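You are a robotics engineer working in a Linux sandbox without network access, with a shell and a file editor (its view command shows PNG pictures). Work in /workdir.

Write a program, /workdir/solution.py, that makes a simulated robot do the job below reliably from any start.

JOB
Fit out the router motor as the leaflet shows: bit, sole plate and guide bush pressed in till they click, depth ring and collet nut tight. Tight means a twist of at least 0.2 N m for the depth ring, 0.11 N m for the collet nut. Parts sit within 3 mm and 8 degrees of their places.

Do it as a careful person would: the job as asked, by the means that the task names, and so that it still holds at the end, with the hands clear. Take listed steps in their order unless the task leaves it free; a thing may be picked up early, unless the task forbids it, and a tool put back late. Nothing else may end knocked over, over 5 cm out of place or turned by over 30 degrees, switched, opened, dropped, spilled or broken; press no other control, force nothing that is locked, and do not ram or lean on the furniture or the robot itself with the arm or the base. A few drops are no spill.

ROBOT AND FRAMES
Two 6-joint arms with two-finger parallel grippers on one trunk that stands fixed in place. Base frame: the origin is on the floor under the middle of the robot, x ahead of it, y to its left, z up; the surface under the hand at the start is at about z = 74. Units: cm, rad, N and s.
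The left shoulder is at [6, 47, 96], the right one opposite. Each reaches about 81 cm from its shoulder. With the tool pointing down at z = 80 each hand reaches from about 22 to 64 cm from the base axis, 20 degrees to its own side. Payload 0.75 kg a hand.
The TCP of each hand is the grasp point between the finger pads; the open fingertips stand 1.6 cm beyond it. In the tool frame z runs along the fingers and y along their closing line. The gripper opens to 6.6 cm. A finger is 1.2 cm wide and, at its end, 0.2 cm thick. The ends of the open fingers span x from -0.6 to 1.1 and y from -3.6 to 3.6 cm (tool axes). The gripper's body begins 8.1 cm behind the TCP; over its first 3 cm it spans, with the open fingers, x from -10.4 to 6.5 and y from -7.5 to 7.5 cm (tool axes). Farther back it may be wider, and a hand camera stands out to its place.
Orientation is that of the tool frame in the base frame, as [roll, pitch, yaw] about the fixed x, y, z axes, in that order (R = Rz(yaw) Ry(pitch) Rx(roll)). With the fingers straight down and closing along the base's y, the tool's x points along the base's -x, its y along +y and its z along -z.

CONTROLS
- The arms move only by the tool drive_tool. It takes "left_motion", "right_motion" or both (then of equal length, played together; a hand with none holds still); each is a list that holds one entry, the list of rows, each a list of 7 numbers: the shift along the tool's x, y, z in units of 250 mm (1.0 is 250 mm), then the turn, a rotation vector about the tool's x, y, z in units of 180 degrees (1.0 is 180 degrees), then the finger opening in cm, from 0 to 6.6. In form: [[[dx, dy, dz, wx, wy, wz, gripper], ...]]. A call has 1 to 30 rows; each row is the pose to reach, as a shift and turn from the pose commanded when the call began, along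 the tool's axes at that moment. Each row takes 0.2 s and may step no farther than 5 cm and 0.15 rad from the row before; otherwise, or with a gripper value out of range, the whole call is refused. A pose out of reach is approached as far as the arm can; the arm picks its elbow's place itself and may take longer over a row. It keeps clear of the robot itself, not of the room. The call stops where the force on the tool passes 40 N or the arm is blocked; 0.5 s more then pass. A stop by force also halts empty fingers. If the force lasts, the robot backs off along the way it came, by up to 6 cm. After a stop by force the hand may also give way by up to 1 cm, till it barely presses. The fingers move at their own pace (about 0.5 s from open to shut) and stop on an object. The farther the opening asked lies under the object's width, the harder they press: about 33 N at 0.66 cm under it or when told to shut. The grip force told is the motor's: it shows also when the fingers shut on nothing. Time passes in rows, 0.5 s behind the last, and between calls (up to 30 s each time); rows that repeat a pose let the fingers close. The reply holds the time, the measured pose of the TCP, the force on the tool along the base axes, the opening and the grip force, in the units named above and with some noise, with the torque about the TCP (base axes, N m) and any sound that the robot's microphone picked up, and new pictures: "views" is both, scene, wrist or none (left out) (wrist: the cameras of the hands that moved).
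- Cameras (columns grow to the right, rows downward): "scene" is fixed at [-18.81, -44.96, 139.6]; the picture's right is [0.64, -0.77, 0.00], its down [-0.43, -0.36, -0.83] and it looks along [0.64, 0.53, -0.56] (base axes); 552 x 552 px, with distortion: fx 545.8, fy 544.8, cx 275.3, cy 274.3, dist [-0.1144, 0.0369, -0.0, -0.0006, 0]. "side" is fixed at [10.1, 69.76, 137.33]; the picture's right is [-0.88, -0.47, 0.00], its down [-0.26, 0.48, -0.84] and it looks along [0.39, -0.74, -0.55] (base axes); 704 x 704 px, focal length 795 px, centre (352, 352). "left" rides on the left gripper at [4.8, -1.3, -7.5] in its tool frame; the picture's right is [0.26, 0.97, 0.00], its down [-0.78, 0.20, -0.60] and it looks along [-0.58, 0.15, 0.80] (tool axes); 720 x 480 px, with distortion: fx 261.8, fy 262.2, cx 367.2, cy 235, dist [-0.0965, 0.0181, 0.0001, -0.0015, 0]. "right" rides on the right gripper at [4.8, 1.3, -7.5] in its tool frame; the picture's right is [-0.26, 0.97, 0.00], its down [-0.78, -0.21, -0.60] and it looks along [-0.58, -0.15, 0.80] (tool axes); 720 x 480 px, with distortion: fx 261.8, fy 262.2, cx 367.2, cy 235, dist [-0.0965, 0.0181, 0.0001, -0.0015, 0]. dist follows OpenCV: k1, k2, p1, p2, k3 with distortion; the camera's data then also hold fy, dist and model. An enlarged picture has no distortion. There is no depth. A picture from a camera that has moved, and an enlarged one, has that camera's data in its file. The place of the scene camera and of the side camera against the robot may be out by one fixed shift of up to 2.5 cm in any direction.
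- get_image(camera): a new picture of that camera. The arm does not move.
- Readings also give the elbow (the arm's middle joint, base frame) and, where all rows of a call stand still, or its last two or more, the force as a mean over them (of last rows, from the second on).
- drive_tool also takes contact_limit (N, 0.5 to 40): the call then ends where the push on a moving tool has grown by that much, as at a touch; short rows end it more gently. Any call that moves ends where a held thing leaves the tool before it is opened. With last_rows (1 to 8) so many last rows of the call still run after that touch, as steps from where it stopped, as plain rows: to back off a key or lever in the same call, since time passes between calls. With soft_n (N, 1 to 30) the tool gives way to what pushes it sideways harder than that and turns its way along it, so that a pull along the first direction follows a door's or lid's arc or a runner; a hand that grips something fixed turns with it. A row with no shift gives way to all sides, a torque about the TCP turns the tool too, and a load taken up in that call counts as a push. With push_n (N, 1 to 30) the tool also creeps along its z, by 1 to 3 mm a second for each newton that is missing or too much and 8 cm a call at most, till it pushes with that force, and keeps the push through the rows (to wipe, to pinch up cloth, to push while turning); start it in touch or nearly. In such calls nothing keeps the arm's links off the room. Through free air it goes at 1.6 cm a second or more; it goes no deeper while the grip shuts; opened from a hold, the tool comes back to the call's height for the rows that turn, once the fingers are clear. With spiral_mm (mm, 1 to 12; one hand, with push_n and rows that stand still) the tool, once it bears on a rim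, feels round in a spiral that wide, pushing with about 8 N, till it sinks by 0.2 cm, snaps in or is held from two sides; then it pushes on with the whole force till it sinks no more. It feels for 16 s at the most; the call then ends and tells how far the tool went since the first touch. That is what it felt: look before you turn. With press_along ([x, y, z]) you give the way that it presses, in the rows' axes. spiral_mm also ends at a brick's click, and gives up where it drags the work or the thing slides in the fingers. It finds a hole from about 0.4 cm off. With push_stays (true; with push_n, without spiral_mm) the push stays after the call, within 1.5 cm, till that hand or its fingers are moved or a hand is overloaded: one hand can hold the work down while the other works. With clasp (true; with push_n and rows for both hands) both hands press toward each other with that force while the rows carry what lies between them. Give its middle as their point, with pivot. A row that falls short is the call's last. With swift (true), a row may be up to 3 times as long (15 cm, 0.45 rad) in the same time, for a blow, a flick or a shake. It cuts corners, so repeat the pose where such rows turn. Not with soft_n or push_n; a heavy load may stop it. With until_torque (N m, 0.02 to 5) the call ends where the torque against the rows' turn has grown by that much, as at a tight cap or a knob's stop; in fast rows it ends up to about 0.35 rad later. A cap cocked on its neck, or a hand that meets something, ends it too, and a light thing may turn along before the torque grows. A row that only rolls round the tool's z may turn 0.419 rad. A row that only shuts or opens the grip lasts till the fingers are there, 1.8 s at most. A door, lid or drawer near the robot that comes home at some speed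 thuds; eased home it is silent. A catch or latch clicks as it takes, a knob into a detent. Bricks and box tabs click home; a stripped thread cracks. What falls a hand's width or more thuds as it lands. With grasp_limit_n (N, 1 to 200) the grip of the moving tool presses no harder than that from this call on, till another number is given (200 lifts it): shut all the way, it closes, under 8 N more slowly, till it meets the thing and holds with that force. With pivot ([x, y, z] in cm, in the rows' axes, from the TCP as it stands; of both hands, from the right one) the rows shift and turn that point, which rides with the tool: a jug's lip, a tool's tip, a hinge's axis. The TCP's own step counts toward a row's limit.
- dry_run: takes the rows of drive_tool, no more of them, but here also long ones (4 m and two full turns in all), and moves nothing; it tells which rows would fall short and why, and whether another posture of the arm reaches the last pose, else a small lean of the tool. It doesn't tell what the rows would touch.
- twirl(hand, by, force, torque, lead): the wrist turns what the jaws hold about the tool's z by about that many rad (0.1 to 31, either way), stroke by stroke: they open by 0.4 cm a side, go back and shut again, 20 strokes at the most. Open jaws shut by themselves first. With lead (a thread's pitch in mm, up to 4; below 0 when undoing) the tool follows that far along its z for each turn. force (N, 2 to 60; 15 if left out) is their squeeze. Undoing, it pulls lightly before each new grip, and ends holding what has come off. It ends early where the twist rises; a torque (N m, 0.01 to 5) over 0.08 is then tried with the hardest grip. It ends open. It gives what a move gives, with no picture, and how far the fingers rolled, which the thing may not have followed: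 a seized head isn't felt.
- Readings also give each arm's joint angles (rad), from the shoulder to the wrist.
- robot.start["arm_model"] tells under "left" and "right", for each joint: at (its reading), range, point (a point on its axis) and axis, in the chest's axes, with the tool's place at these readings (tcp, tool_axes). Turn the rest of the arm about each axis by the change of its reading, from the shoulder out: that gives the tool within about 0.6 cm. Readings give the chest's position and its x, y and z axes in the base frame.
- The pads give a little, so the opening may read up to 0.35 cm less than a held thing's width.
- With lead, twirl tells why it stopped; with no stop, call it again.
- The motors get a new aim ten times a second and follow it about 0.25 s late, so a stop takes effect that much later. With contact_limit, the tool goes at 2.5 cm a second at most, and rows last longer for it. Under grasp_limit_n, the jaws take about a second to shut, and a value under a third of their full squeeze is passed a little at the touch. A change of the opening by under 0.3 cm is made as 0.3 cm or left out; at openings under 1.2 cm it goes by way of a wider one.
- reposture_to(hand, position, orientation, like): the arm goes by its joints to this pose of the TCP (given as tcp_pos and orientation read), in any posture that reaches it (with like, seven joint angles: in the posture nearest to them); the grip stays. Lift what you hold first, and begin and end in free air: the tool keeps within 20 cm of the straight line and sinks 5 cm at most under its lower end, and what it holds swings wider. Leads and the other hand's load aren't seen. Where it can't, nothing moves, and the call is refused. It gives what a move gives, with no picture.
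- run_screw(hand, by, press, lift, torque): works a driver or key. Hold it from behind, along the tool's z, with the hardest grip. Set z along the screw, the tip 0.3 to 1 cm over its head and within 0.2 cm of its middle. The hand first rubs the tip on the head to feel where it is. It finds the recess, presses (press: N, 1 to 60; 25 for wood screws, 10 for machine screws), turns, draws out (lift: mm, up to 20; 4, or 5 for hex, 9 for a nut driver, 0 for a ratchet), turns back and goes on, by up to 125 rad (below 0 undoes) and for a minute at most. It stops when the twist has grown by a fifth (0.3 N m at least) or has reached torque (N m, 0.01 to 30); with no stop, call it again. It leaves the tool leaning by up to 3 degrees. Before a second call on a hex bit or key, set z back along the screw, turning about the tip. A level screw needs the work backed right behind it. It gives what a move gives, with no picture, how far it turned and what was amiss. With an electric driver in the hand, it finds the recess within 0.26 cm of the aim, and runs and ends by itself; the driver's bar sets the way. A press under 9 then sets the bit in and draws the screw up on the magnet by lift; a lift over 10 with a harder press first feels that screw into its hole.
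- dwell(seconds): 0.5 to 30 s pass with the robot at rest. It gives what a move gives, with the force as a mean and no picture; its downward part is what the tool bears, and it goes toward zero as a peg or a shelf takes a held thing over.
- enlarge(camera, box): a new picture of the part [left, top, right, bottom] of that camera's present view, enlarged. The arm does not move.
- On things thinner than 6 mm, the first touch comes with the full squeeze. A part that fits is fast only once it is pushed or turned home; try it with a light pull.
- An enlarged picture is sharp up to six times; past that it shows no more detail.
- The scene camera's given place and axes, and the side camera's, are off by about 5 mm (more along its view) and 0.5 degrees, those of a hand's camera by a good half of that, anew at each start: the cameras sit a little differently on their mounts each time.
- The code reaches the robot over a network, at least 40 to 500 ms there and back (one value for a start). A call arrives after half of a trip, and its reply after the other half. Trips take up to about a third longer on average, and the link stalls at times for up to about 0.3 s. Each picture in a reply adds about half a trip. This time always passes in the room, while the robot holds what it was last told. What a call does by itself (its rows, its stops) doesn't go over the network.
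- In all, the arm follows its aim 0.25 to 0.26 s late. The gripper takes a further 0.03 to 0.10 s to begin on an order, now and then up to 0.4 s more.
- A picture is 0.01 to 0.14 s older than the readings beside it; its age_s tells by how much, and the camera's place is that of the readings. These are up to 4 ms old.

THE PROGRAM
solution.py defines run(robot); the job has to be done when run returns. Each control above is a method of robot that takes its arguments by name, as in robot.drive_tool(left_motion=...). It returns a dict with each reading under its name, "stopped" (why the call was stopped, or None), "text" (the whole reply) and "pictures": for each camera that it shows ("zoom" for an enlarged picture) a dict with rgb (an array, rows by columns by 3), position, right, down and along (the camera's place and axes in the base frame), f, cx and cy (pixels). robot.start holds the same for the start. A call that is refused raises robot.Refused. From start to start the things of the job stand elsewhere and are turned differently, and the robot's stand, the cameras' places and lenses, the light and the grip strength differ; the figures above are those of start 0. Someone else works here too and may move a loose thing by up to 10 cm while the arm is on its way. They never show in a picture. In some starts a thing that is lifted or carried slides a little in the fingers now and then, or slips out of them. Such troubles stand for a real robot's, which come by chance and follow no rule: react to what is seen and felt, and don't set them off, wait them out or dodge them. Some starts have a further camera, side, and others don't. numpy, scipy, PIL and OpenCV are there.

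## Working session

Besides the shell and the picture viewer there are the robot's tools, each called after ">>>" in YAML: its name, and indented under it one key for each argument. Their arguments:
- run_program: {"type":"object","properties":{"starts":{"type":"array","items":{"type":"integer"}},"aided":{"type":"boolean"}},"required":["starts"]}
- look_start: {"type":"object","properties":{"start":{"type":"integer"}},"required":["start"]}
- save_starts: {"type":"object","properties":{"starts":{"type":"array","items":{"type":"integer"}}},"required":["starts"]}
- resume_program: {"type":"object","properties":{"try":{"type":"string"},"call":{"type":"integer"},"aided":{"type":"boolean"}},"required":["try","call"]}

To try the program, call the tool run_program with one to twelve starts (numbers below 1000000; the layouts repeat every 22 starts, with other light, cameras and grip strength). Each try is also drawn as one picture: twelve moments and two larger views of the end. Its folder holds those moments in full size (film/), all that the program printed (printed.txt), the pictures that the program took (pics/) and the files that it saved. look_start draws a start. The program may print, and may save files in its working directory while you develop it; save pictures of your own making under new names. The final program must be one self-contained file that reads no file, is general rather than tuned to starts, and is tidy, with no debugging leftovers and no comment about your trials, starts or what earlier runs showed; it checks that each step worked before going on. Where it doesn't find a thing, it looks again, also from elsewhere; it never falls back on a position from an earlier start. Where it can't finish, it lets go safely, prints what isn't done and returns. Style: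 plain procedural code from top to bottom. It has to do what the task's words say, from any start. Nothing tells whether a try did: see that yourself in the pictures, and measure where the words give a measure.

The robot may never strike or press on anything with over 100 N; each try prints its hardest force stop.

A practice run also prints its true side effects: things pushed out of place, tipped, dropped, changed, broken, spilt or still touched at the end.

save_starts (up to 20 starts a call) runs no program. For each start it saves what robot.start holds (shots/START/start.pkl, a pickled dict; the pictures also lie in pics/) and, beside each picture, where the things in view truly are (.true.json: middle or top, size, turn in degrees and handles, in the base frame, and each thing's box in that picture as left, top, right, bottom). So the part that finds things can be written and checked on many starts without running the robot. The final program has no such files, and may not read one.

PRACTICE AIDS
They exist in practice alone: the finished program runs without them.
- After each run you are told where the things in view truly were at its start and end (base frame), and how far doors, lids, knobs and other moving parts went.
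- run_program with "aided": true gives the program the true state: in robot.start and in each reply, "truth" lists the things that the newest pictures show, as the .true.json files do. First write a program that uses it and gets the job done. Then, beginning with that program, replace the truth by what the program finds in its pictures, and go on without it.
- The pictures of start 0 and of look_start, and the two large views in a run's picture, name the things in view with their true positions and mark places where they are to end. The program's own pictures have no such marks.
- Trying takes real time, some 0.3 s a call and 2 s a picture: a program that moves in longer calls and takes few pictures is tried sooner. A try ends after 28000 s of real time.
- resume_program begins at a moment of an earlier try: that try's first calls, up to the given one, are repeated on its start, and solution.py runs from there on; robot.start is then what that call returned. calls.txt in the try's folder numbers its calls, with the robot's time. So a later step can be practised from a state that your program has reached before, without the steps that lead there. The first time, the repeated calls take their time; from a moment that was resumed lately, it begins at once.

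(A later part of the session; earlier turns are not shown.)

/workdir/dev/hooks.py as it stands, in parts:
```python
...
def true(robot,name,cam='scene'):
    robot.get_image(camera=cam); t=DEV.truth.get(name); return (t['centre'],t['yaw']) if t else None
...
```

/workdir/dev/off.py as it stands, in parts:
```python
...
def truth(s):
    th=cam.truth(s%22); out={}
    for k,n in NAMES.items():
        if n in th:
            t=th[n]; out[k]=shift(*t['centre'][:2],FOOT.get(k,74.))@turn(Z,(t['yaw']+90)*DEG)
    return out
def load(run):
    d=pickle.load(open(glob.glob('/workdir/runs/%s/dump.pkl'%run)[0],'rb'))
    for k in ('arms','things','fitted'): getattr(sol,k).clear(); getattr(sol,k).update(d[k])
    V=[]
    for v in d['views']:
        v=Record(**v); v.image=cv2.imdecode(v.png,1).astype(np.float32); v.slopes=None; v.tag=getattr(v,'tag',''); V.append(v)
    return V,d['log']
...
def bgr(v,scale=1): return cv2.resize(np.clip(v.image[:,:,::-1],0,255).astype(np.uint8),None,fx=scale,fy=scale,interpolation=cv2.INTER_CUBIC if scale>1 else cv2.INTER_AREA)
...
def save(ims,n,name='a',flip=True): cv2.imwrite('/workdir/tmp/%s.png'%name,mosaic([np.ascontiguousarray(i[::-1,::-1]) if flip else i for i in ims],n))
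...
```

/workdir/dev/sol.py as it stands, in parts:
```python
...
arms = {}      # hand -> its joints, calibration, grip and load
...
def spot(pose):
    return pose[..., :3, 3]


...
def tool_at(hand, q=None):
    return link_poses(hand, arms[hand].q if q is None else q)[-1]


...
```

```bash
cd /workdir/dev && python brief.py 036 7 9 12 13 20 | cut -c1-700; ls /workdir/runs/036_start7
```

```text
== 7 7 The router is fitted out. [977 t=1403] end, real 888 s

  @74 SURVEY 
  @74 ring 0.6 left 40 {@76 look 0.59} 0.1 0.1 0.1 0.1 0.1 0.6 0.9  collet:r55 
  @338 nut 0.7 left 55 0.1 0.1 0.1 0.1 0.1 0.1 0.1 0.1 0.1 0.4 0.4 
  @583 bit 0.1 right 65 {@601 load 0.80 slip [0.69, 0.17, 0.02, -0.5, -5.1, -0.1]} {@606 load 0.67 slip [-0.18, -0.02, -0.0, 0.7, 4.8, 0.0]} p7 
  @656 base 2.8 left 35 via bench {@673 put down at [ 38.    16.    73.95   0.     0.   -40.  ]}  base:l40 
  @741 shield 1.4 right 65 {@804 drive_tool ['stopped in row 5 (right hand): the force on the tool passed its limit at 51 N (the readings are from after the sto} 
  @806 sole 2.2 left 40 {@807 drive_tool ['stopped in row 3 (right hand): the force on the tool passed its limit at 47 N (the readings are from after the sto} p23 
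  @883 bush 0.9 left 45 p24
== 9 9 Not done: nut, bit, base, shield, sole, bush [606 t=950] end, real 596 s

  @72 SURVEY 
  @72 ring 0.6 left 35 0.1 0.1 0.1 0.1 0.1 0.5 1.4 
  @270 collet 1.4 right 35 {@311 load 0.73 slip [-0.12, 0.06, -0.05, 0.3, 4.6, -0.0]} 
  @314 nut 0.7 left 40 {@333 drive_tool ['heard: thud', 'stopped in row 7 (left hand): the held thing left the tool; the commanded pose is now the measured } {@334 LOST nut [ 38.29   3.88  97.64 104.8  103.7  -38.8 ]} 
  @381 SURVEY 
  @381 nut None 
  @419 SURVEY 
  @419 nut 0.6 right 45 {@422 look 0.51} {@424 look 0.43} 
  @471 SURVEY 
  @471 nut None 
  @516 SURVEY 
  @516 nut None 
  @560 SURVEY 
  @560 nut None 
  @598 SURVEY 
  @598 nut 0.6 right 45 {@601 look 0.52} {@603 look 0.44}
== 12 12 Not done: shield, sole, bush [1085 t=1482] end, real 976 s

  @73 SURVEY 
  @73 ring 0.6 left 45 0.1 0.1 0.1 0.1 0.1 0.1 0.1 0.6 0.9  collet:r60 
  @317 nut 0.6 left 50 0.1 0.1 0.1 0.1 0.1 0.1 0.1 0.1 0.1 0.1 0.1 0.1 0.4 0.5 
  @601 bit 0.1 right 60 {@620 load 0.74 slip [0.19, 0.02, 0.09, -0.3, -5.6, -0.0]} {@626 load 0.69 slip [-0.06, 0.05, -0.01, 0.8, 5.5, 0.0]} p7 p8 
  @706 base 1.8 left 55 {@709 look 0.32} 
  @749 SURVEY  base:l65 
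  @807 shield 3.2 right 65 {@808 drive_tool ['stopped in row 6 (left hand): the force on the tool passed its limit at 42 N (the readings are from after the stop} {@812 look 0.51} {@814 look 0.46} 
  @854 SURVEY 
  @854 shield 3.2 right 65 {@857 look 0.51} {@859 look 0.46} 
  @899 SURVEY 
  @899 shield 3.2 right 65 {@902 look 0.53} {@904 look 0.48} 
  @944 SURVEY 
  @944 shield 3.2 right 65 {@947 look 0.53} {@949 look 0.45} 
  @989 SURVEY 
  @989 shield 3.2 right 65 {@992 look 0.51} {@994 look 0.45} 
  @1034 SURVEY 
  @1034 shield 3.2 right 65 {@1037 look 0.51} {@1039 look 0.47} 
  @1079 SURVEY 
  @1079 shield 3.2 right 65 {@1082 look 0.48}
== 13 13 Not done: collet, nut, bit, base, shield, sole, bush [449 t=633] end, real 436 s

  @71 SURVEY 
  @71 ring 0.6 left 40 {@73 look 0.59} 0.2 0.1 0.2 0.1 0.1 0.1 0.6 1.1 
  @273 collet 2.4 right 40 {@276 look 0.57} {@278 look 0.55} 
  @336 SURVEY 
  @336 collet 2.1 right 45 {@339 look 0.58} {@341 look 0.51} 
  @392 SURVEY 
  @392 collet 2.3 right 40 {@395 look 0.53} {@397 look 0.53} 
  @448 SURVEY 
  @448 collet None 
  @448 collet None 
  @448 collet None 
  @448 collet None
== 20 20 The router is fitted out. [1341 t=1932] end, real 1217 s

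  @78 SURVEY missing ['collet'] 
  @78 ring 0.6 right 50 {@80 look 0.58} 0.1 0.1 0.1 0.0 0.1 0.1 0.1 0.4 0.7 0.9 
  @332 SURVEY 
  @332 collet None 
  @376 SURVEY 
  @376 collet None 
  @420 SURVEY 
  @420 collet None 
  @464 SURVEY 
  @464 collet None 
  @508 SURVEY 
  @508 collet None 
  @552 SURVEY 
  @552 collet None 
  @594 SURVEY  collet:r60 
  @642 nut 0.6 left 50 0.1 0.1 0.1 0.1 0.1 0.1 0.1 0.1 0.1 0.1 0.1 0.3 0.5 0.5 
  @953 bit 0.0 right 45 {@976 load 0.72 slip [-0.16, 0.13, -0.43, 0.5, -1.1, 0.0]} p6 p11  base:l65 
  @1119 shield 0.3 right 45 {@1119 NO WAY left [0.275 9.   ]} {@1136 NO WAY left [0.355 9.   ]}  sole:l50 p20 
  @1248 bush 1.0 right 40 {@1307 load 0.66 slip [-0.14, 0.0, -0.01, -0.6, 4.6, -0.0]} p19
calls.txt
dump.pkl
film
film.png
log.txt
pics
printed.txt
solution.py
state_base.pkl
state_base_on.pkl
state_bit.pkl
state_bit_on.pkl
state_bush.pkl
state_bush_on.pkl
state_collet.pkl
state_collet_on.pkl
state_nut.pkl
state_nut_on.pkl
state_ring.pkl
state_ring_on.pkl
state_shield.pkl
state_shield_on.pkl
state_sole.pkl
state_sole_on.pkl
```

View /workdir/start0/pics/000_scene.png

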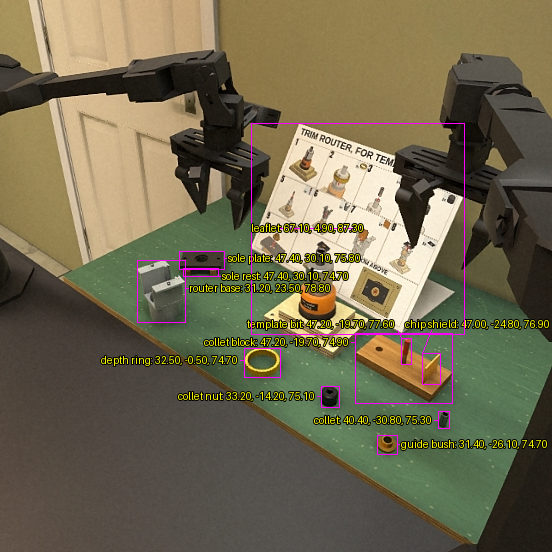

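```bash
cd /workdir/dev && sed -n '/checkpoint ring$/,$p' ../runs/036_start13/log.txt | cut -c1-330 | head -30; cat > t9.py <<'E'
from off import *
run=sys.argv[1]; V,log=load(run)
calls=list(map(int,sys.argv[2:]))
save([bgr(v) for v in V if v.call in calls],2)
print([(v.call,v.hand) for v in V if v.call in calls])
E
python t9.py 036_start13 276 278 339 341
```

```text
[273 t=389] checkpoint ring
[273 t=389] PLAN collet ('2.4', 'right', 'tilt 40', '')
[276 t=394] look 0.57 [-0.21 -0.01 -0.64  0.    0.   -0.  ]
[278 t=396] look 0.55 [ 0.01  0.01 -0.07  0.    0.    0.  ]
[290 t=408] gripped 1.51 33.2 [ 0.03 -0.05 -0.04  0.   -0.    0.6 ]
[336 t=472] survey {'trunk': [0.0, 0.0, 0.0], 'leaflet': [72.62, -6.18, 2.1], 'wall': [83.8, 0.0, 0.0], 'rest': [58.53, 22.54, 29.9], 'block': [52.2, -19.45, 4.0], 'sole': [58.52, 22.54, 29.9], 'base': [43.09, 20.15, 68.6], 'nut': [36.67, 4.96, -0.0], 'bush': [37.79, -20.99, -0.0], 'collet': [37.61, -20.64, 0.0], 'bit': [52.2, -
[336 t=472] PLAN collet ('2.1', 'right', 'tilt 45', '')
[339 t=481] look 0.58 [-0.76  0.04 -0.83  0.    0.   -0.  ]
[341 t=482] look 0.51 [-0.17  0.02  0.01  0.    0.   -0.  ]
[350 t=492] gripped 1.58 33.1 [ 0.08  0.07 -0.02 -0.3   0.5  -0.3 ]
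[392 t=546] survey {'trunk': [0.0, 0.0, 0.0], 'leaflet': [72.62, -6.18, 2.1], 'wall': [83.8, 0.0, 0.0], 'rest': [58.53, 22.54, 29.9], 'block': [52.19, -19.44, 4.0], 'sole': [58.53, 22.54, 29.9], 'base': [43.12, 20.18, 68.7], 'nut': [36.61, 4.99, -0.0], 'bush': [37.64, -21.09, 0.0], 'collet': [37.23, -21.08, 0.0], 'bit': [52.19, 
[392 t=546] PLAN collet ('2.3', 'right', 'tilt 40', '')
[395 t=554] look 0.53 [-0.21  0.02 -0.62  0.    0.   -0.  ]
[397 t=556] look 0.53 [ 0.04 -0.   -0.12  0.    0.    0.  ]
[406 t=566] gripped 1.52 32.9 [0.01 0.06 0.   0.1  0.   0.3 ]
[448 t=616] survey {'trunk': [0.0, 0.0, 0.0], 'leaflet': [72.62, -6.18, 2.1], 'wall': [83.8, 0.0, 0.0], 'rest': [58.53, 22.54, 29.9], 'block': [52.22, -19.44, 4.0], 'sole': [58.51, 22.53, 29.9], 'base': [43.09, 20.14, 68.7], 'nut': [36.58, 5.04, -0.0], 'bush': [37.72, -21.02, -0.0], 'collet': [41.16, 21.74, -0.0], 'bit': [52.22,
[448 t=616] PLAN collet None
[448 t=616] PLAN collet None
[448 t=616] PLAN collet None
[448 t=616] PLAN collet None
[449 t=633] end, real 436 s
[(276, 'right'), (278, 'right'), (339, 'right'), (341, 'right')]
```

View /workdir/tmp/a.png

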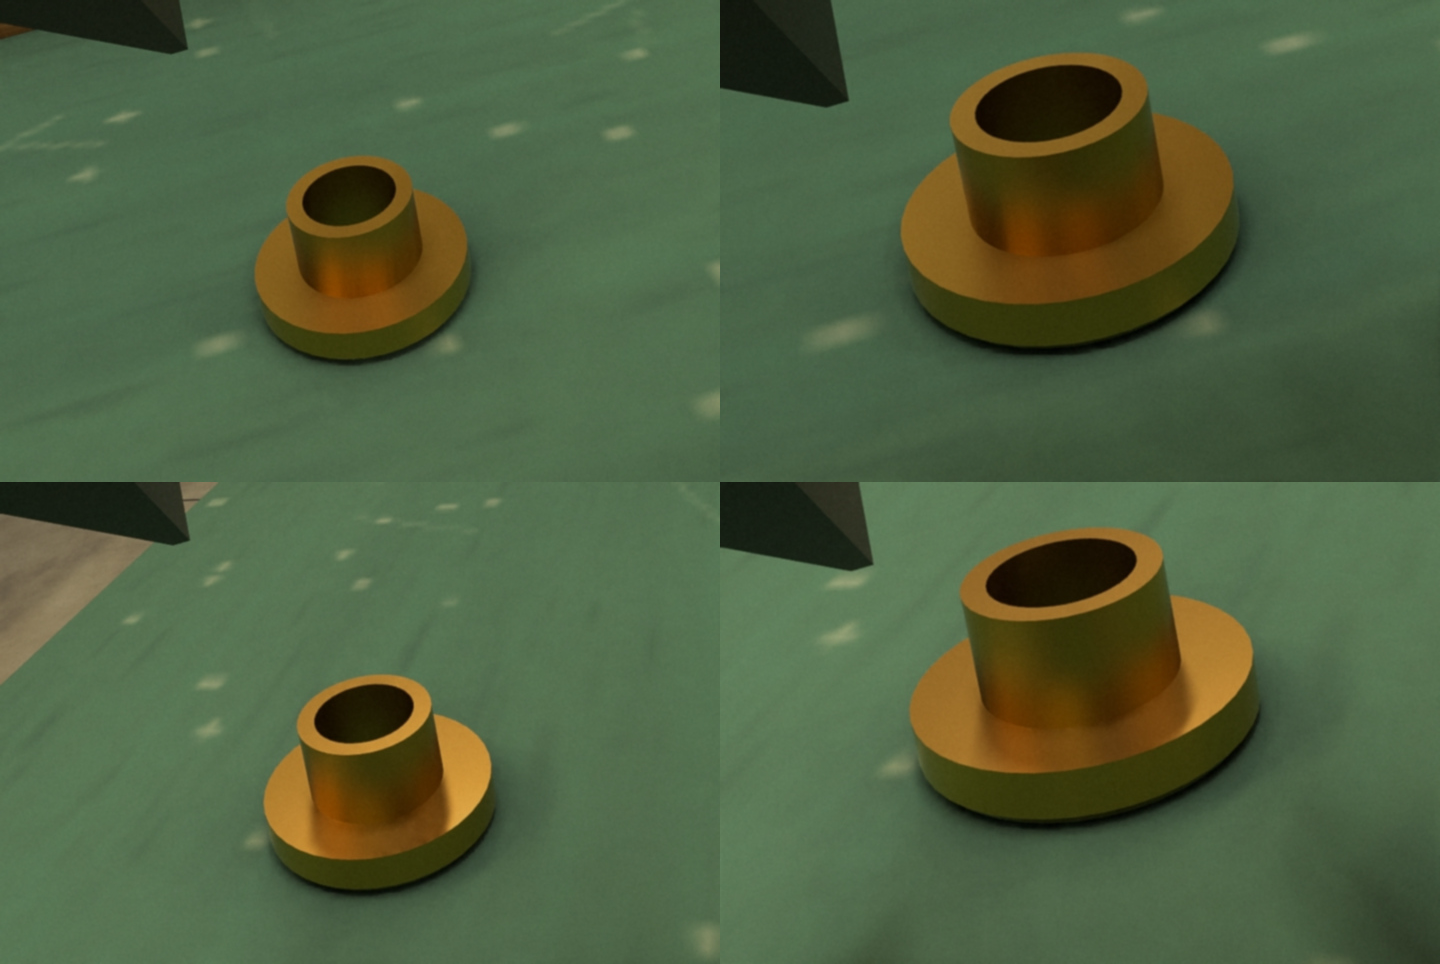

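```bash
cd /workdir/dev && sed -n '/PLAN shield/,/PLAN bush/p' ../runs/036_start7/log.txt | cut -c1-260 | head -24; sed -n '800,809p' ../runs/036_start7/calls.txt | cut -c1-250; cat > t9.py <<'E'
from off import *
run=sys.argv[1]; V,log=load(run); a,b=map(int,sys.argv[2:4])
for l in log:
    if l['kind']=='send' and a<=l['call']<=b:
        h=l['hand']; print(l['call'],h,'q0',l['q0'].round(2),'cmd',l['cmd'][-1].round(2),'q',l['q'].round(2),'at',spot(tool_at(h,l['q']+arms[h].offset)).round(1),l['force'],l['opening'])
E
python t9.py 036_start7 798 810
```

```text
[741 t=1100] PLAN shield ('1.4', 'right', 'tilt 65', '')
[745 t=1110] look 0.84 [ 0.25 -0.05  0.04  0.    0.    0.3 ]
[747 t=1112] look 0.83 [0.02 0.08 0.   0.   0.   0.  ]
[757 t=1124] gripped 0.19 32.7 [ 0.   -0.01 -0.03  0.4   0.1   0.2 ]
[759 t=1126] load 0.85 (0.85) open 0.19 slip [-0.05  0.02  0.01  0.1   0.3   0.3 ] at  []
[759 t=1126] insert shield right [1.199] heading 90 True
[764 t=1139] load 0.83 (0.83) open 0.19 slip [ 0.08 -0.08  0.01  0.1   0.4  -1.3 ] at [ 0.17 -0.02  6.01 -0.3   0.3  -1.1 ] [(0.57, array([-0.02, -0.03,  0.01])), (0.51, array([-0.12, -0.15,  0.08]))]
[767 t=1142] load 0.80 (0.80) open 0.19 slip [ 0.   -0.01 -0.   -0.1  -0.    0.4 ] at [ 0.04 -0.16  5.75 -0.7   0.    0.5 ] [(0.58, array([ 0.03, -0.06, -0.02])), (0.48, array([-0.12, -0.14,  0.08]))]
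[785 t=1160] short -0.05 [[6.0, 6.0, 6.0, 5.0, 4.0, 1.0, -5.0, -5.0, -5.0, 1.0], [4.0, 4.0, 4.0, 4.0, 4.0, 3.0, -1.0, -1.0, -2.0, -1.0]] [ 0.9  0.5 -0.4]
[800 t=1175] height 1.32 [0.3 0.2 0.5]
[802 t=1175] load 0.84 (0.84) open 0.19 slip [-0.03  0.06  0.01 -0.5  -0.5  -0.2 ] at [-0.01 -0.06  1.33 -1.   -0.8  -0.  ] [(0.75, array([-0.02, -0.09,  0.01])), (0.77, array([-0.05, -0.13,  0.08]))]
[804 t=1179] !! drive_tool ['stopped in row 5 (right hand): the force on the tool passed its limit at 51 N (the readings are from after the stop); the commanded pose is now the measured one']
[806 t=1180] locate shield left 0.72 [-0.01  0.02 -0.    0.5   0.1  -0.  ] 0.49 [ 0.07 -0.32  0.06]
[806 t=1180] checkpoint shield_on
[806 t=1180] checkpoint shield
[806 t=1180] PLAN sole ('2.2', 'left', 'tilt 40', '')
[807 t=1182] !! drive_tool ['stopped in row 3 (right hand): the force on the tool passed its limit at 47 N (the readings are from after the stop); the commanded pose is now the measured one']
[810 t=1189] look 0.79 [-0.01  0.07  0.05  0.    0.    0.  ]
[812 t=1191] look 0.79 [ 0.01 -0.02  0.02  0.    0.    0.  ]
[823 t=1205] gripped 5.70 33.2 [ 0.11 -0.08 -0.03  0.5   0.2  -0.2 ]
[825 t=1207] load 0.80 (0.80) open 5.70 slip [ 0.12  0.03 -0.    0.1  -0.2  -0.1 ] at  []
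[825 t=1207] insert sole left [0.795] heading 270 True
[831 t=1222] load 0.76 (0.76) open 5.70 slip [-0.04 -0.03 -0.08 -0.3   0.4  -0.2 ] at [  0.12   0.16   2.85  -0.4   -1.   179.7 ] [(0.6, array([-0.08, -0.03,  0.01])), (0.76, array([-0.01,  0.07, -0.  ]))]
[834 t=1225] load 0.72 (0.72) open 5.70 slip [-0.03  0.07 -0.02  0.1   0.1   0.  ] at [   0.12   -0.02    1.64    0.3     0.1  -179.9 ] [(0.61, array([-0.11,  0.04,  0.09])), (0.75, array([ 0.09,  0.07, -0.01]))]
800 1175.1 s drive_tool
801 1175.3 s enlarge
802 1175.7 s enlarge
803 1177.7 s drive_tool
804 1179.2 s drive_tool
805 1180.1 s reposture_to
806 1180.4 s enlarge
807 1182.1 s drive_tool
808 1183.1 s reposture_to
809 1189.2 s drive_tool
798 right q0 [ 0.69  0.92  0.87  1.18  0.85 -1.52] cmd [ 0.69  0.9   0.87  1.19  0.84 -1.52] q [ 0.69  0.91  0.87  1.18  0.85 -1.52] at [49.6  7.4 94.7] [-1.  -0.4  0.6] 0.19
799 right q0 [ 0.69  0.91  0.87  1.18  0.85 -1.52] cmd [ 0.69  0.91  0.87  1.19  0.84 -1.52] q [ 0.69  0.91  0.87  1.19  0.85 -1.53] at [49.6  7.4 94.6] [ 0.7 -0.3  1.1] 0.19
800 right q0 [ 0.69  0.91  0.87  1.19  0.85 -1.53] cmd [ 0.69  0.89  0.87  1.19  0.85 -1.53] q [ 0.69  0.92  0.87  1.18  0.85 -1.52] at [49.6  7.3 94.5] [0.3 0.2 0.5] 0.19
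803 right q0 [ 0.69  0.92  0.87  1.18  0.85 -1.52] cmd [ 0.69  0.89  0.87  1.19  0.85 -1.53] q [ 0.69  0.92  0.87  1.18  0.85 -1.52] at [49.6  7.3 94.5] [-2.8 -1.5  0.3] 1.18
805 right q0 [ 0.69  0.92  0.87  1.18  0.85 -1.52] cmd [ 0.65  0.8   1.    1.22  0.87 -1.59] q [ 0.68  0.88  0.96  1.23  0.83 -1.59] at [49.2  6.6 94.1] [ 4.4  6.7 -0.1] 1.6
808 right q0 [ 0.68  0.88  0.96  1.23  0.83 -1.59] cmd [ 0.52 -0.5   2.06 -0.02  1.25  0.09] q [ 0.68  0.84  0.99  1.19  0.82 -1.54] at [49.1  5.9 94.8] [-2.3 -0.9 -0.3] 1.57
809 left q0 [-1.08  0.13  1.96  1.31  0.76 -1.79] cmd [ 0.24  0.7   1.46 -0.78  1.17  2.12] q [ 0.23  0.72  1.48 -0.78  1.16  2.12] at [54.4 45.2 81.5] [-1.7 -0.9 -0.7] 6.59
```

```bash
cd /workdir/dev && cat > t9.py <<'E'
from off import *
ims=[]
for run,calls,name in (('036_start12',(812,814),'shield'),('036_start13',(73,75),'ring'),('036_start9',(422,424),'nut')):
    V,log=load(run); T=truth(int(run.split('start')[1]))
    st=pickle.load(open('/workdir/runs/%s/state_ring.pkl'%run,'rb'))
    for v in V:
        if v.call in calls: ims.append(bgr(v))
save(ims,2)
E
python t9.py
```

```text
(no output)
```

View /workdir/tmp/a.png

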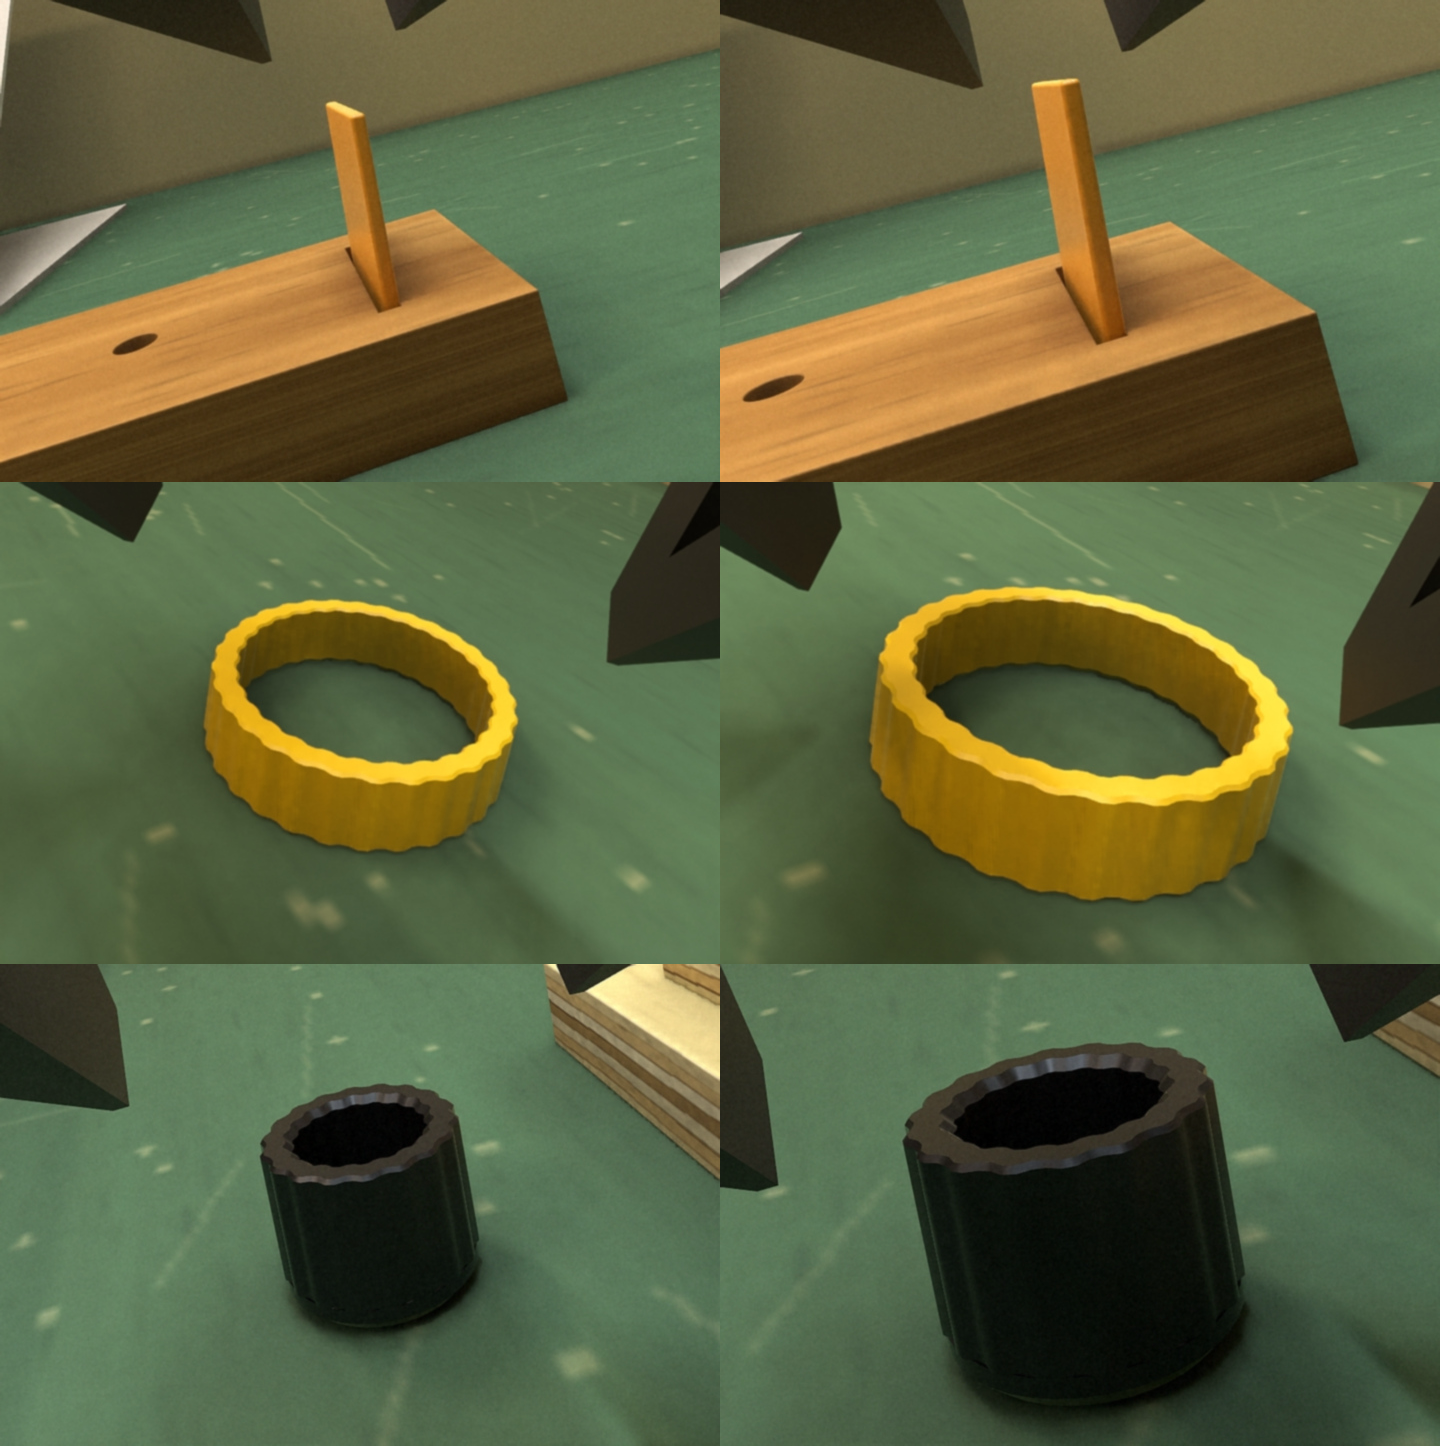

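```bash
cd /workdir/dev && grep -n -B6 -A3 LOST ../runs/036_start9/log.txt ../runs/036_start6/log.txt | cut -d/ -f4- | cut -c1-420 | grep -v "open "; python t9.py >/dev/null; python - <<'E'
from off import *
for run,a,b in (('036_start9',326,335),):
    V,log=load(run)
    for l in log:
        if l['kind']=='send' and a<=l['call']<=b:
            h=l['hand']; print(l['call'],h,l['t0'],l['t'],spot(tool_at(h,l['q0']+arms[h].offset)).round(1),spot(tool_at(h,l['q']+arms[h].offset)).round(1),l['opening'])
E
cat ../shots/0/*scene*.true.json 2>/dev/null | head -c 1500; ls ../shots/0 ../shots/0/pics
```

```text
log.txt-47-[318 t=488] look 0.72 [-0.24 -0.17  0.29  0.    0.   -0.1 ]
log.txt-48-[320 t=490] look 0.67 [ 0.02 -0.02 -0.05  0.    0.    0.  ]
log.txt-49-[330 t=502] gripped 2.63 33.2 [-0.1   0.06  0.04 -0.2  -0.3   0.5 ]
log.txt-51-[332 t=504] insert nut left [0.71] heading 270 True
log.txt-52-[333 t=507] !! drive_tool ['heard: thud', 'stopped in row 7 (left hand): the held thing left the tool; the commanded pose is now the measured one']
log.txt:53:[334 t=508] LOST nut [ 38.29   3.88  97.64 104.8  103.7  -38.8 ]
log.txt-54-[381 t=585] survey {'trunk': [0.0, 0.0, 0.0], 'leaflet': [61.72, -7.32, 0.4], 'wall': [74.2, 0.0, 0.0], 'rest': [30.88, 27.23, 37.7], 'block': [44.55, -21.48, 13.0], 'sole': [30.89, 27.22, 37.7], 'base': [45.02, 15.38, -8.1], 'bush': [35.66, -19.98, 0.0], 'bit': [44.55, -21.48, 13.0], 'shield': [45.7, -26.45, 103.0]}
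log.txt-55-[381 t=585] PLAN nut None
log.txt-56-[419 t=639] survey {'trunk': [0.0, 0.0, 0.0], 'leaflet': [61.72, -7.32, 0.4], 'wall': [74.2, 0.0, 0.0], 'rest': [30.88, 27.23, 37.7], 'block': [44.55, -21.48, 13.0], 'sole': [31.11, 27.58, 38.0], 'base': [45.03, 15.36, -7.9], 'nut': [31.51, 1.31, -0.0], 'bush': [35.66, -20.0, -0.0], 'bit': [44.55, -21.48, 13.0], 'shield': [45.7, -26.45, 103.0]}
--
log.txt-166-[988 t=1429] look 0.81 [-0.04  0.    0.2   0.    0.   -0.  ]
log.txt-167-[990 t=1431] look 0.79 [-0.    0.01 -0.02  0.    0.   -0.  ]
log.txt-168-[999 t=1442] gripped 1.58 33.3 [ 0.02  0.13 -0.04 -0.2   0.1   0.1 ]
log.txt-170-[1001 t=1444] insert bush right [1.211] heading 30 True
log.txt-171-[1002 t=1447] !! drive_tool ['stopped in row 6 (right hand): the held thing left the tool; the commanded pose is now the measured one']
log.txt:172:[1003 t=1448] LOST bush [  39.4   -25.72   88.44 -101.4   128.8    26.2 ]
log.txt-173-[1041 t=1496] survey {'trunk': [0.0, 0.0, 0.0], 'leaflet': [69.22, 7.98, 1.5], 'wall': [79.0, 0.0, 0.0], 'rest': [49.81, 18.63, 32.1], 'block': [45.57, -19.77, -5.6], 'bush': [36.08, -29.21, 0.0]}
log.txt-174-[1041 t=1496] PLAN bush ('1.1', 'right', 'tilt 35', '')
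log.txt-175-[1044 t=1504] look 0.81 [ 0.08 -0.12  0.19  0.    0.    0.  ]
326 left 497.0 497.9 [31.8  3.4 76.9] [31.7  3.3 76.8] 4.29
327 left 497.9 498.8 [31.7  3.3 76.8] [31.8  3.1 76.7] 4.29
328 left 498.8 499.7 [31.8  3.1 76.7] [31.7  3.1 76.6] 4.29
329 left 499.7 500.6 [31.7  3.1 76.6] [31.7  3.1 76.5] 4.29
330 left 500.6 502.1 [31.7  3.1 76.5] [31.8  3.  76.6] 2.63
331 left 502.1 504.2 [31.8  3.  76.6] [31.7  3.3 79.8] 2.63
334 left 504.2 507.9 [31.7  3.3 79.8] [38.3  3.9 97.6] 0.0
335 left 507.9 512.6 [38.3  3.9 97.6] [ 29.9  34.  106.3] 0.0
../shots/0:
pics
start.pkl

../shots/0/pics:
000_left.json
000_left.png
000_left.true.json
000_right.json
000_right.png
000_right.true.json
000_scene.json
000_scene.png
000_scene.true.json
000_side.json
000_side.png
000_side.true.json
```

```bash
cd /workdir/dev && python - <<'E'
import json
d=json.load(open('../shots/0/pics/000_scene.true.json'))
for t in (d if isinstance(d,list) else d.get('things',d)): print(t)
E
cat cam.py | head -30; cat plot.py | head -30
```

```text
{'name': 'collet', 'centre': [40.4, -30.8, 75.3], 'size': [1.2, 1.1, 2.6], 'yaw': -179.0, 'tilt': 0, 'foot_top_z': [74.0, 76.6], 'box': [438, 411, 449, 428]}
{'name': 'router base', 'centre': [31.2, 23.5, 78.8], 'size': [9.0, 5.8, 9.6], 'yaw': 74.0, 'tilt': 0, 'foot_top_z': [74.0, 83.6], 'box': [137, 260, 185, 322]}
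{'name': 'chip shield', 'centre': [47.0, -24.8, 76.9], 'size': [4.6, 0.3, 4.8], 'yaw': -3.0, 'tilt': 0, 'foot_top_z': [74.5, 79.3], 'box': [422, 353, 440, 384]}
{'name': 'depth ring', 'centre': [32.5, -0.5, 74.7], 'size': [5.9, 5.8, 1.4], 'yaw': 117.0, 'tilt': 0, 'foot_top_z': [74.0, 75.4], 'box': [244, 348, 280, 377]}
{'name': 'collet nut', 'centre': [33.2, -14.2, 75.1], 'size': [2.7, 2.6, 2.2], 'yaw': -5.0, 'tilt': 0, 'foot_top_z': [74.0, 76.2], 'box': [321, 386, 339, 407]}
{'name': 'template bit', 'centre': [47.2, -19.7, 77.6], 'size': [1.0, 1.0, 6.4], 'yaw': -93.0, 'tilt': 0, 'foot_top_z': [74.4, 80.8], 'box': [401, 338, 411, 364]}
{'name': 'sole plate', 'centre': [47.4, 30.1, 75.8], 'size': [9.0, 5.8, 0.8], 'yaw': -51.0, 'tilt': 0, 'foot_top_z': [75.4, 76.2], 'box': [179, 251, 224, 269]}
{'name': 'guide bush', 'centre': [31.4, -26.1, 74.7], 'size': [2.9, 2.9, 1.4], 'yaw': -121.0, 'tilt': 0, 'foot_top_z': [74.0, 75.4], 'box': [377, 435, 397, 454]}
{'name': 'collet block', 'centre': [47.2, -19.7, 74.9], 'size': [15.0, 7.0, 1.8], 'yaw': -93.0, 'tilt': 0, 'foot_top_z': [74.0, 75.8], 'box': [355, 333, 452, 403]}
{'name': 'leaflet', 'centre': [67.1, 4.9, 87.3], 'size': [42.0, 19.3, 26.5], 'yaw': -96.0, 'tilt': 0, 'foot_top_z': [74.0, 100.5], 'box': [251, 123, 464, 334]}
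{'name': 'sole rest', 'centre': [47.4, 30.1, 74.7], 'size': [7.0, 7.0, 1.4], 'yaw': -51.0, 'tilt': 0, 'foot_top_z': [74.0, 75.4], 'box': [183, 268, 218, 276]}
import numpy as np, cv2, pickle, json, glob
def K_of(p): return np.array([[p['f'],0,p['cx']],[0,p.get('fy',p['f']),p['cy']],[0,0,1.]])
def Rc_of(p):
    R=np.array([p['right'],p['down'],p['along']],float).T
    u,s,vt=np.linalg.svd(R); return u@vt
def ray(p,uv):
    uv=np.array(uv,float).reshape(-1,1,2)
    n=cv2.undistortPoints(uv,K_of(p),np.array(p.get('dist',np.zeros(5)),float)).reshape(-1,2)
    d=np.c_[n,np.ones(len(n))]@Rc_of(p).T
    return d/np.linalg.norm(d,axis=1)[:,None]
def proj(p,X):
    X=(np.array(X,float).reshape(-1,3)-p['position'])@Rc_of(p)
    return cv2.projectPoints(X,np.zeros(3),np.zeros(3),K_of(p),np.array(p.get('dist',np.zeros(5)),float))[0].reshape(-1,2)
def onz(p,uv,z):
    d=ray(p,uv); o=np.array(p['position']); return o+d*((z-o[2])/d[:,2])[:,None]
def tri(ps,uvs):
    A=np.zeros((3,3)); b=np.zeros(3)
    for p,uv in zip(ps,uvs):
        d=ray(p,uv)[0]; M=np.eye(3)-np.outer(d,d); A+=M; b+=M@np.array(p['position'])
    return np.linalg.solve(A,b)
def start(s): return pickle.load(open(f'/workdir/shots/{s}/start.pkl','rb'))
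def truth(s):
    th={}
    for f in glob.glob(f'/workdir/shots/{s}/pics/*.true.json'):
        for t in json.load(open(f))['things']: th[t['name']]=t
    return th
import numpy as np, cv2
COL=[(200,0,0),(0,0,220),(0,150,0),(0,140,220),(160,0,160),(120,120,0),(0,0,0)]
def plot(series,title='',w=420,h=300,line=True):
    im=np.full((h,w,3),255,np.uint8)
    X=np.concatenate([np.asarray(s[0],float) for s in series]);Y=np.concatenate([np.asarray(s[1],float) for s in series])
    x0,x1,y0,y1=X.min(),X.max()+1e-12,Y.min(),Y.max()+1e-12
    f=lambda x,y:(int(50+(x-x0)/(x1-x0)*(w-60)),int(h-25-(y-y0)/(y1-y0)*(h-45)))
    for k in range(5):
        y=y0+(y1-y0)*k/4; cv2.line(im,f(x0,y),f(x1,y),(225,225,225)); cv2.putText(im,'%.3g'%y,(0,f(x0,y)[1]),0,0.35,(0,0,0))
        x=x0+(x1-x0)*k/4; cv2.line(im,f(x,y0),f(x,y1),(225,225,225)); cv2.putText(im,'%.3g'%x,(f(x,y0)[0]-15,h-8),0,0.35,(0,0,0))
    for i,s in enumerate(series):
        P=[f(a,b) for a,b in zip(s[0],s[1])]
        for a,b in zip(P,P[1:]):
            if line: cv2.line(im,a,b,COL[i%7],1,cv2.LINE_AA)
        for a in P: cv2.circle(im,a,2,COL[i%7],-1)
    cv2.putText(im,title,(55,13),0,0.45,(0,0,0)); return im
def grid(ims,n):
    h=max(i.shape[0] for i in ims); w=max(i.shape[1] for i in ims)
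    ims=[cv2.copyMakeBorder(i,0,h-i.shape[0],0,w-i.shape[1],cv2.BORDER_CONSTANT) for i in ims]
    while len(ims)%n: ims.append(ims[0]*0)
    return np.vstack([np.hstack(ims[i:i+n]) for i in range(0,len(ims),n)])
```

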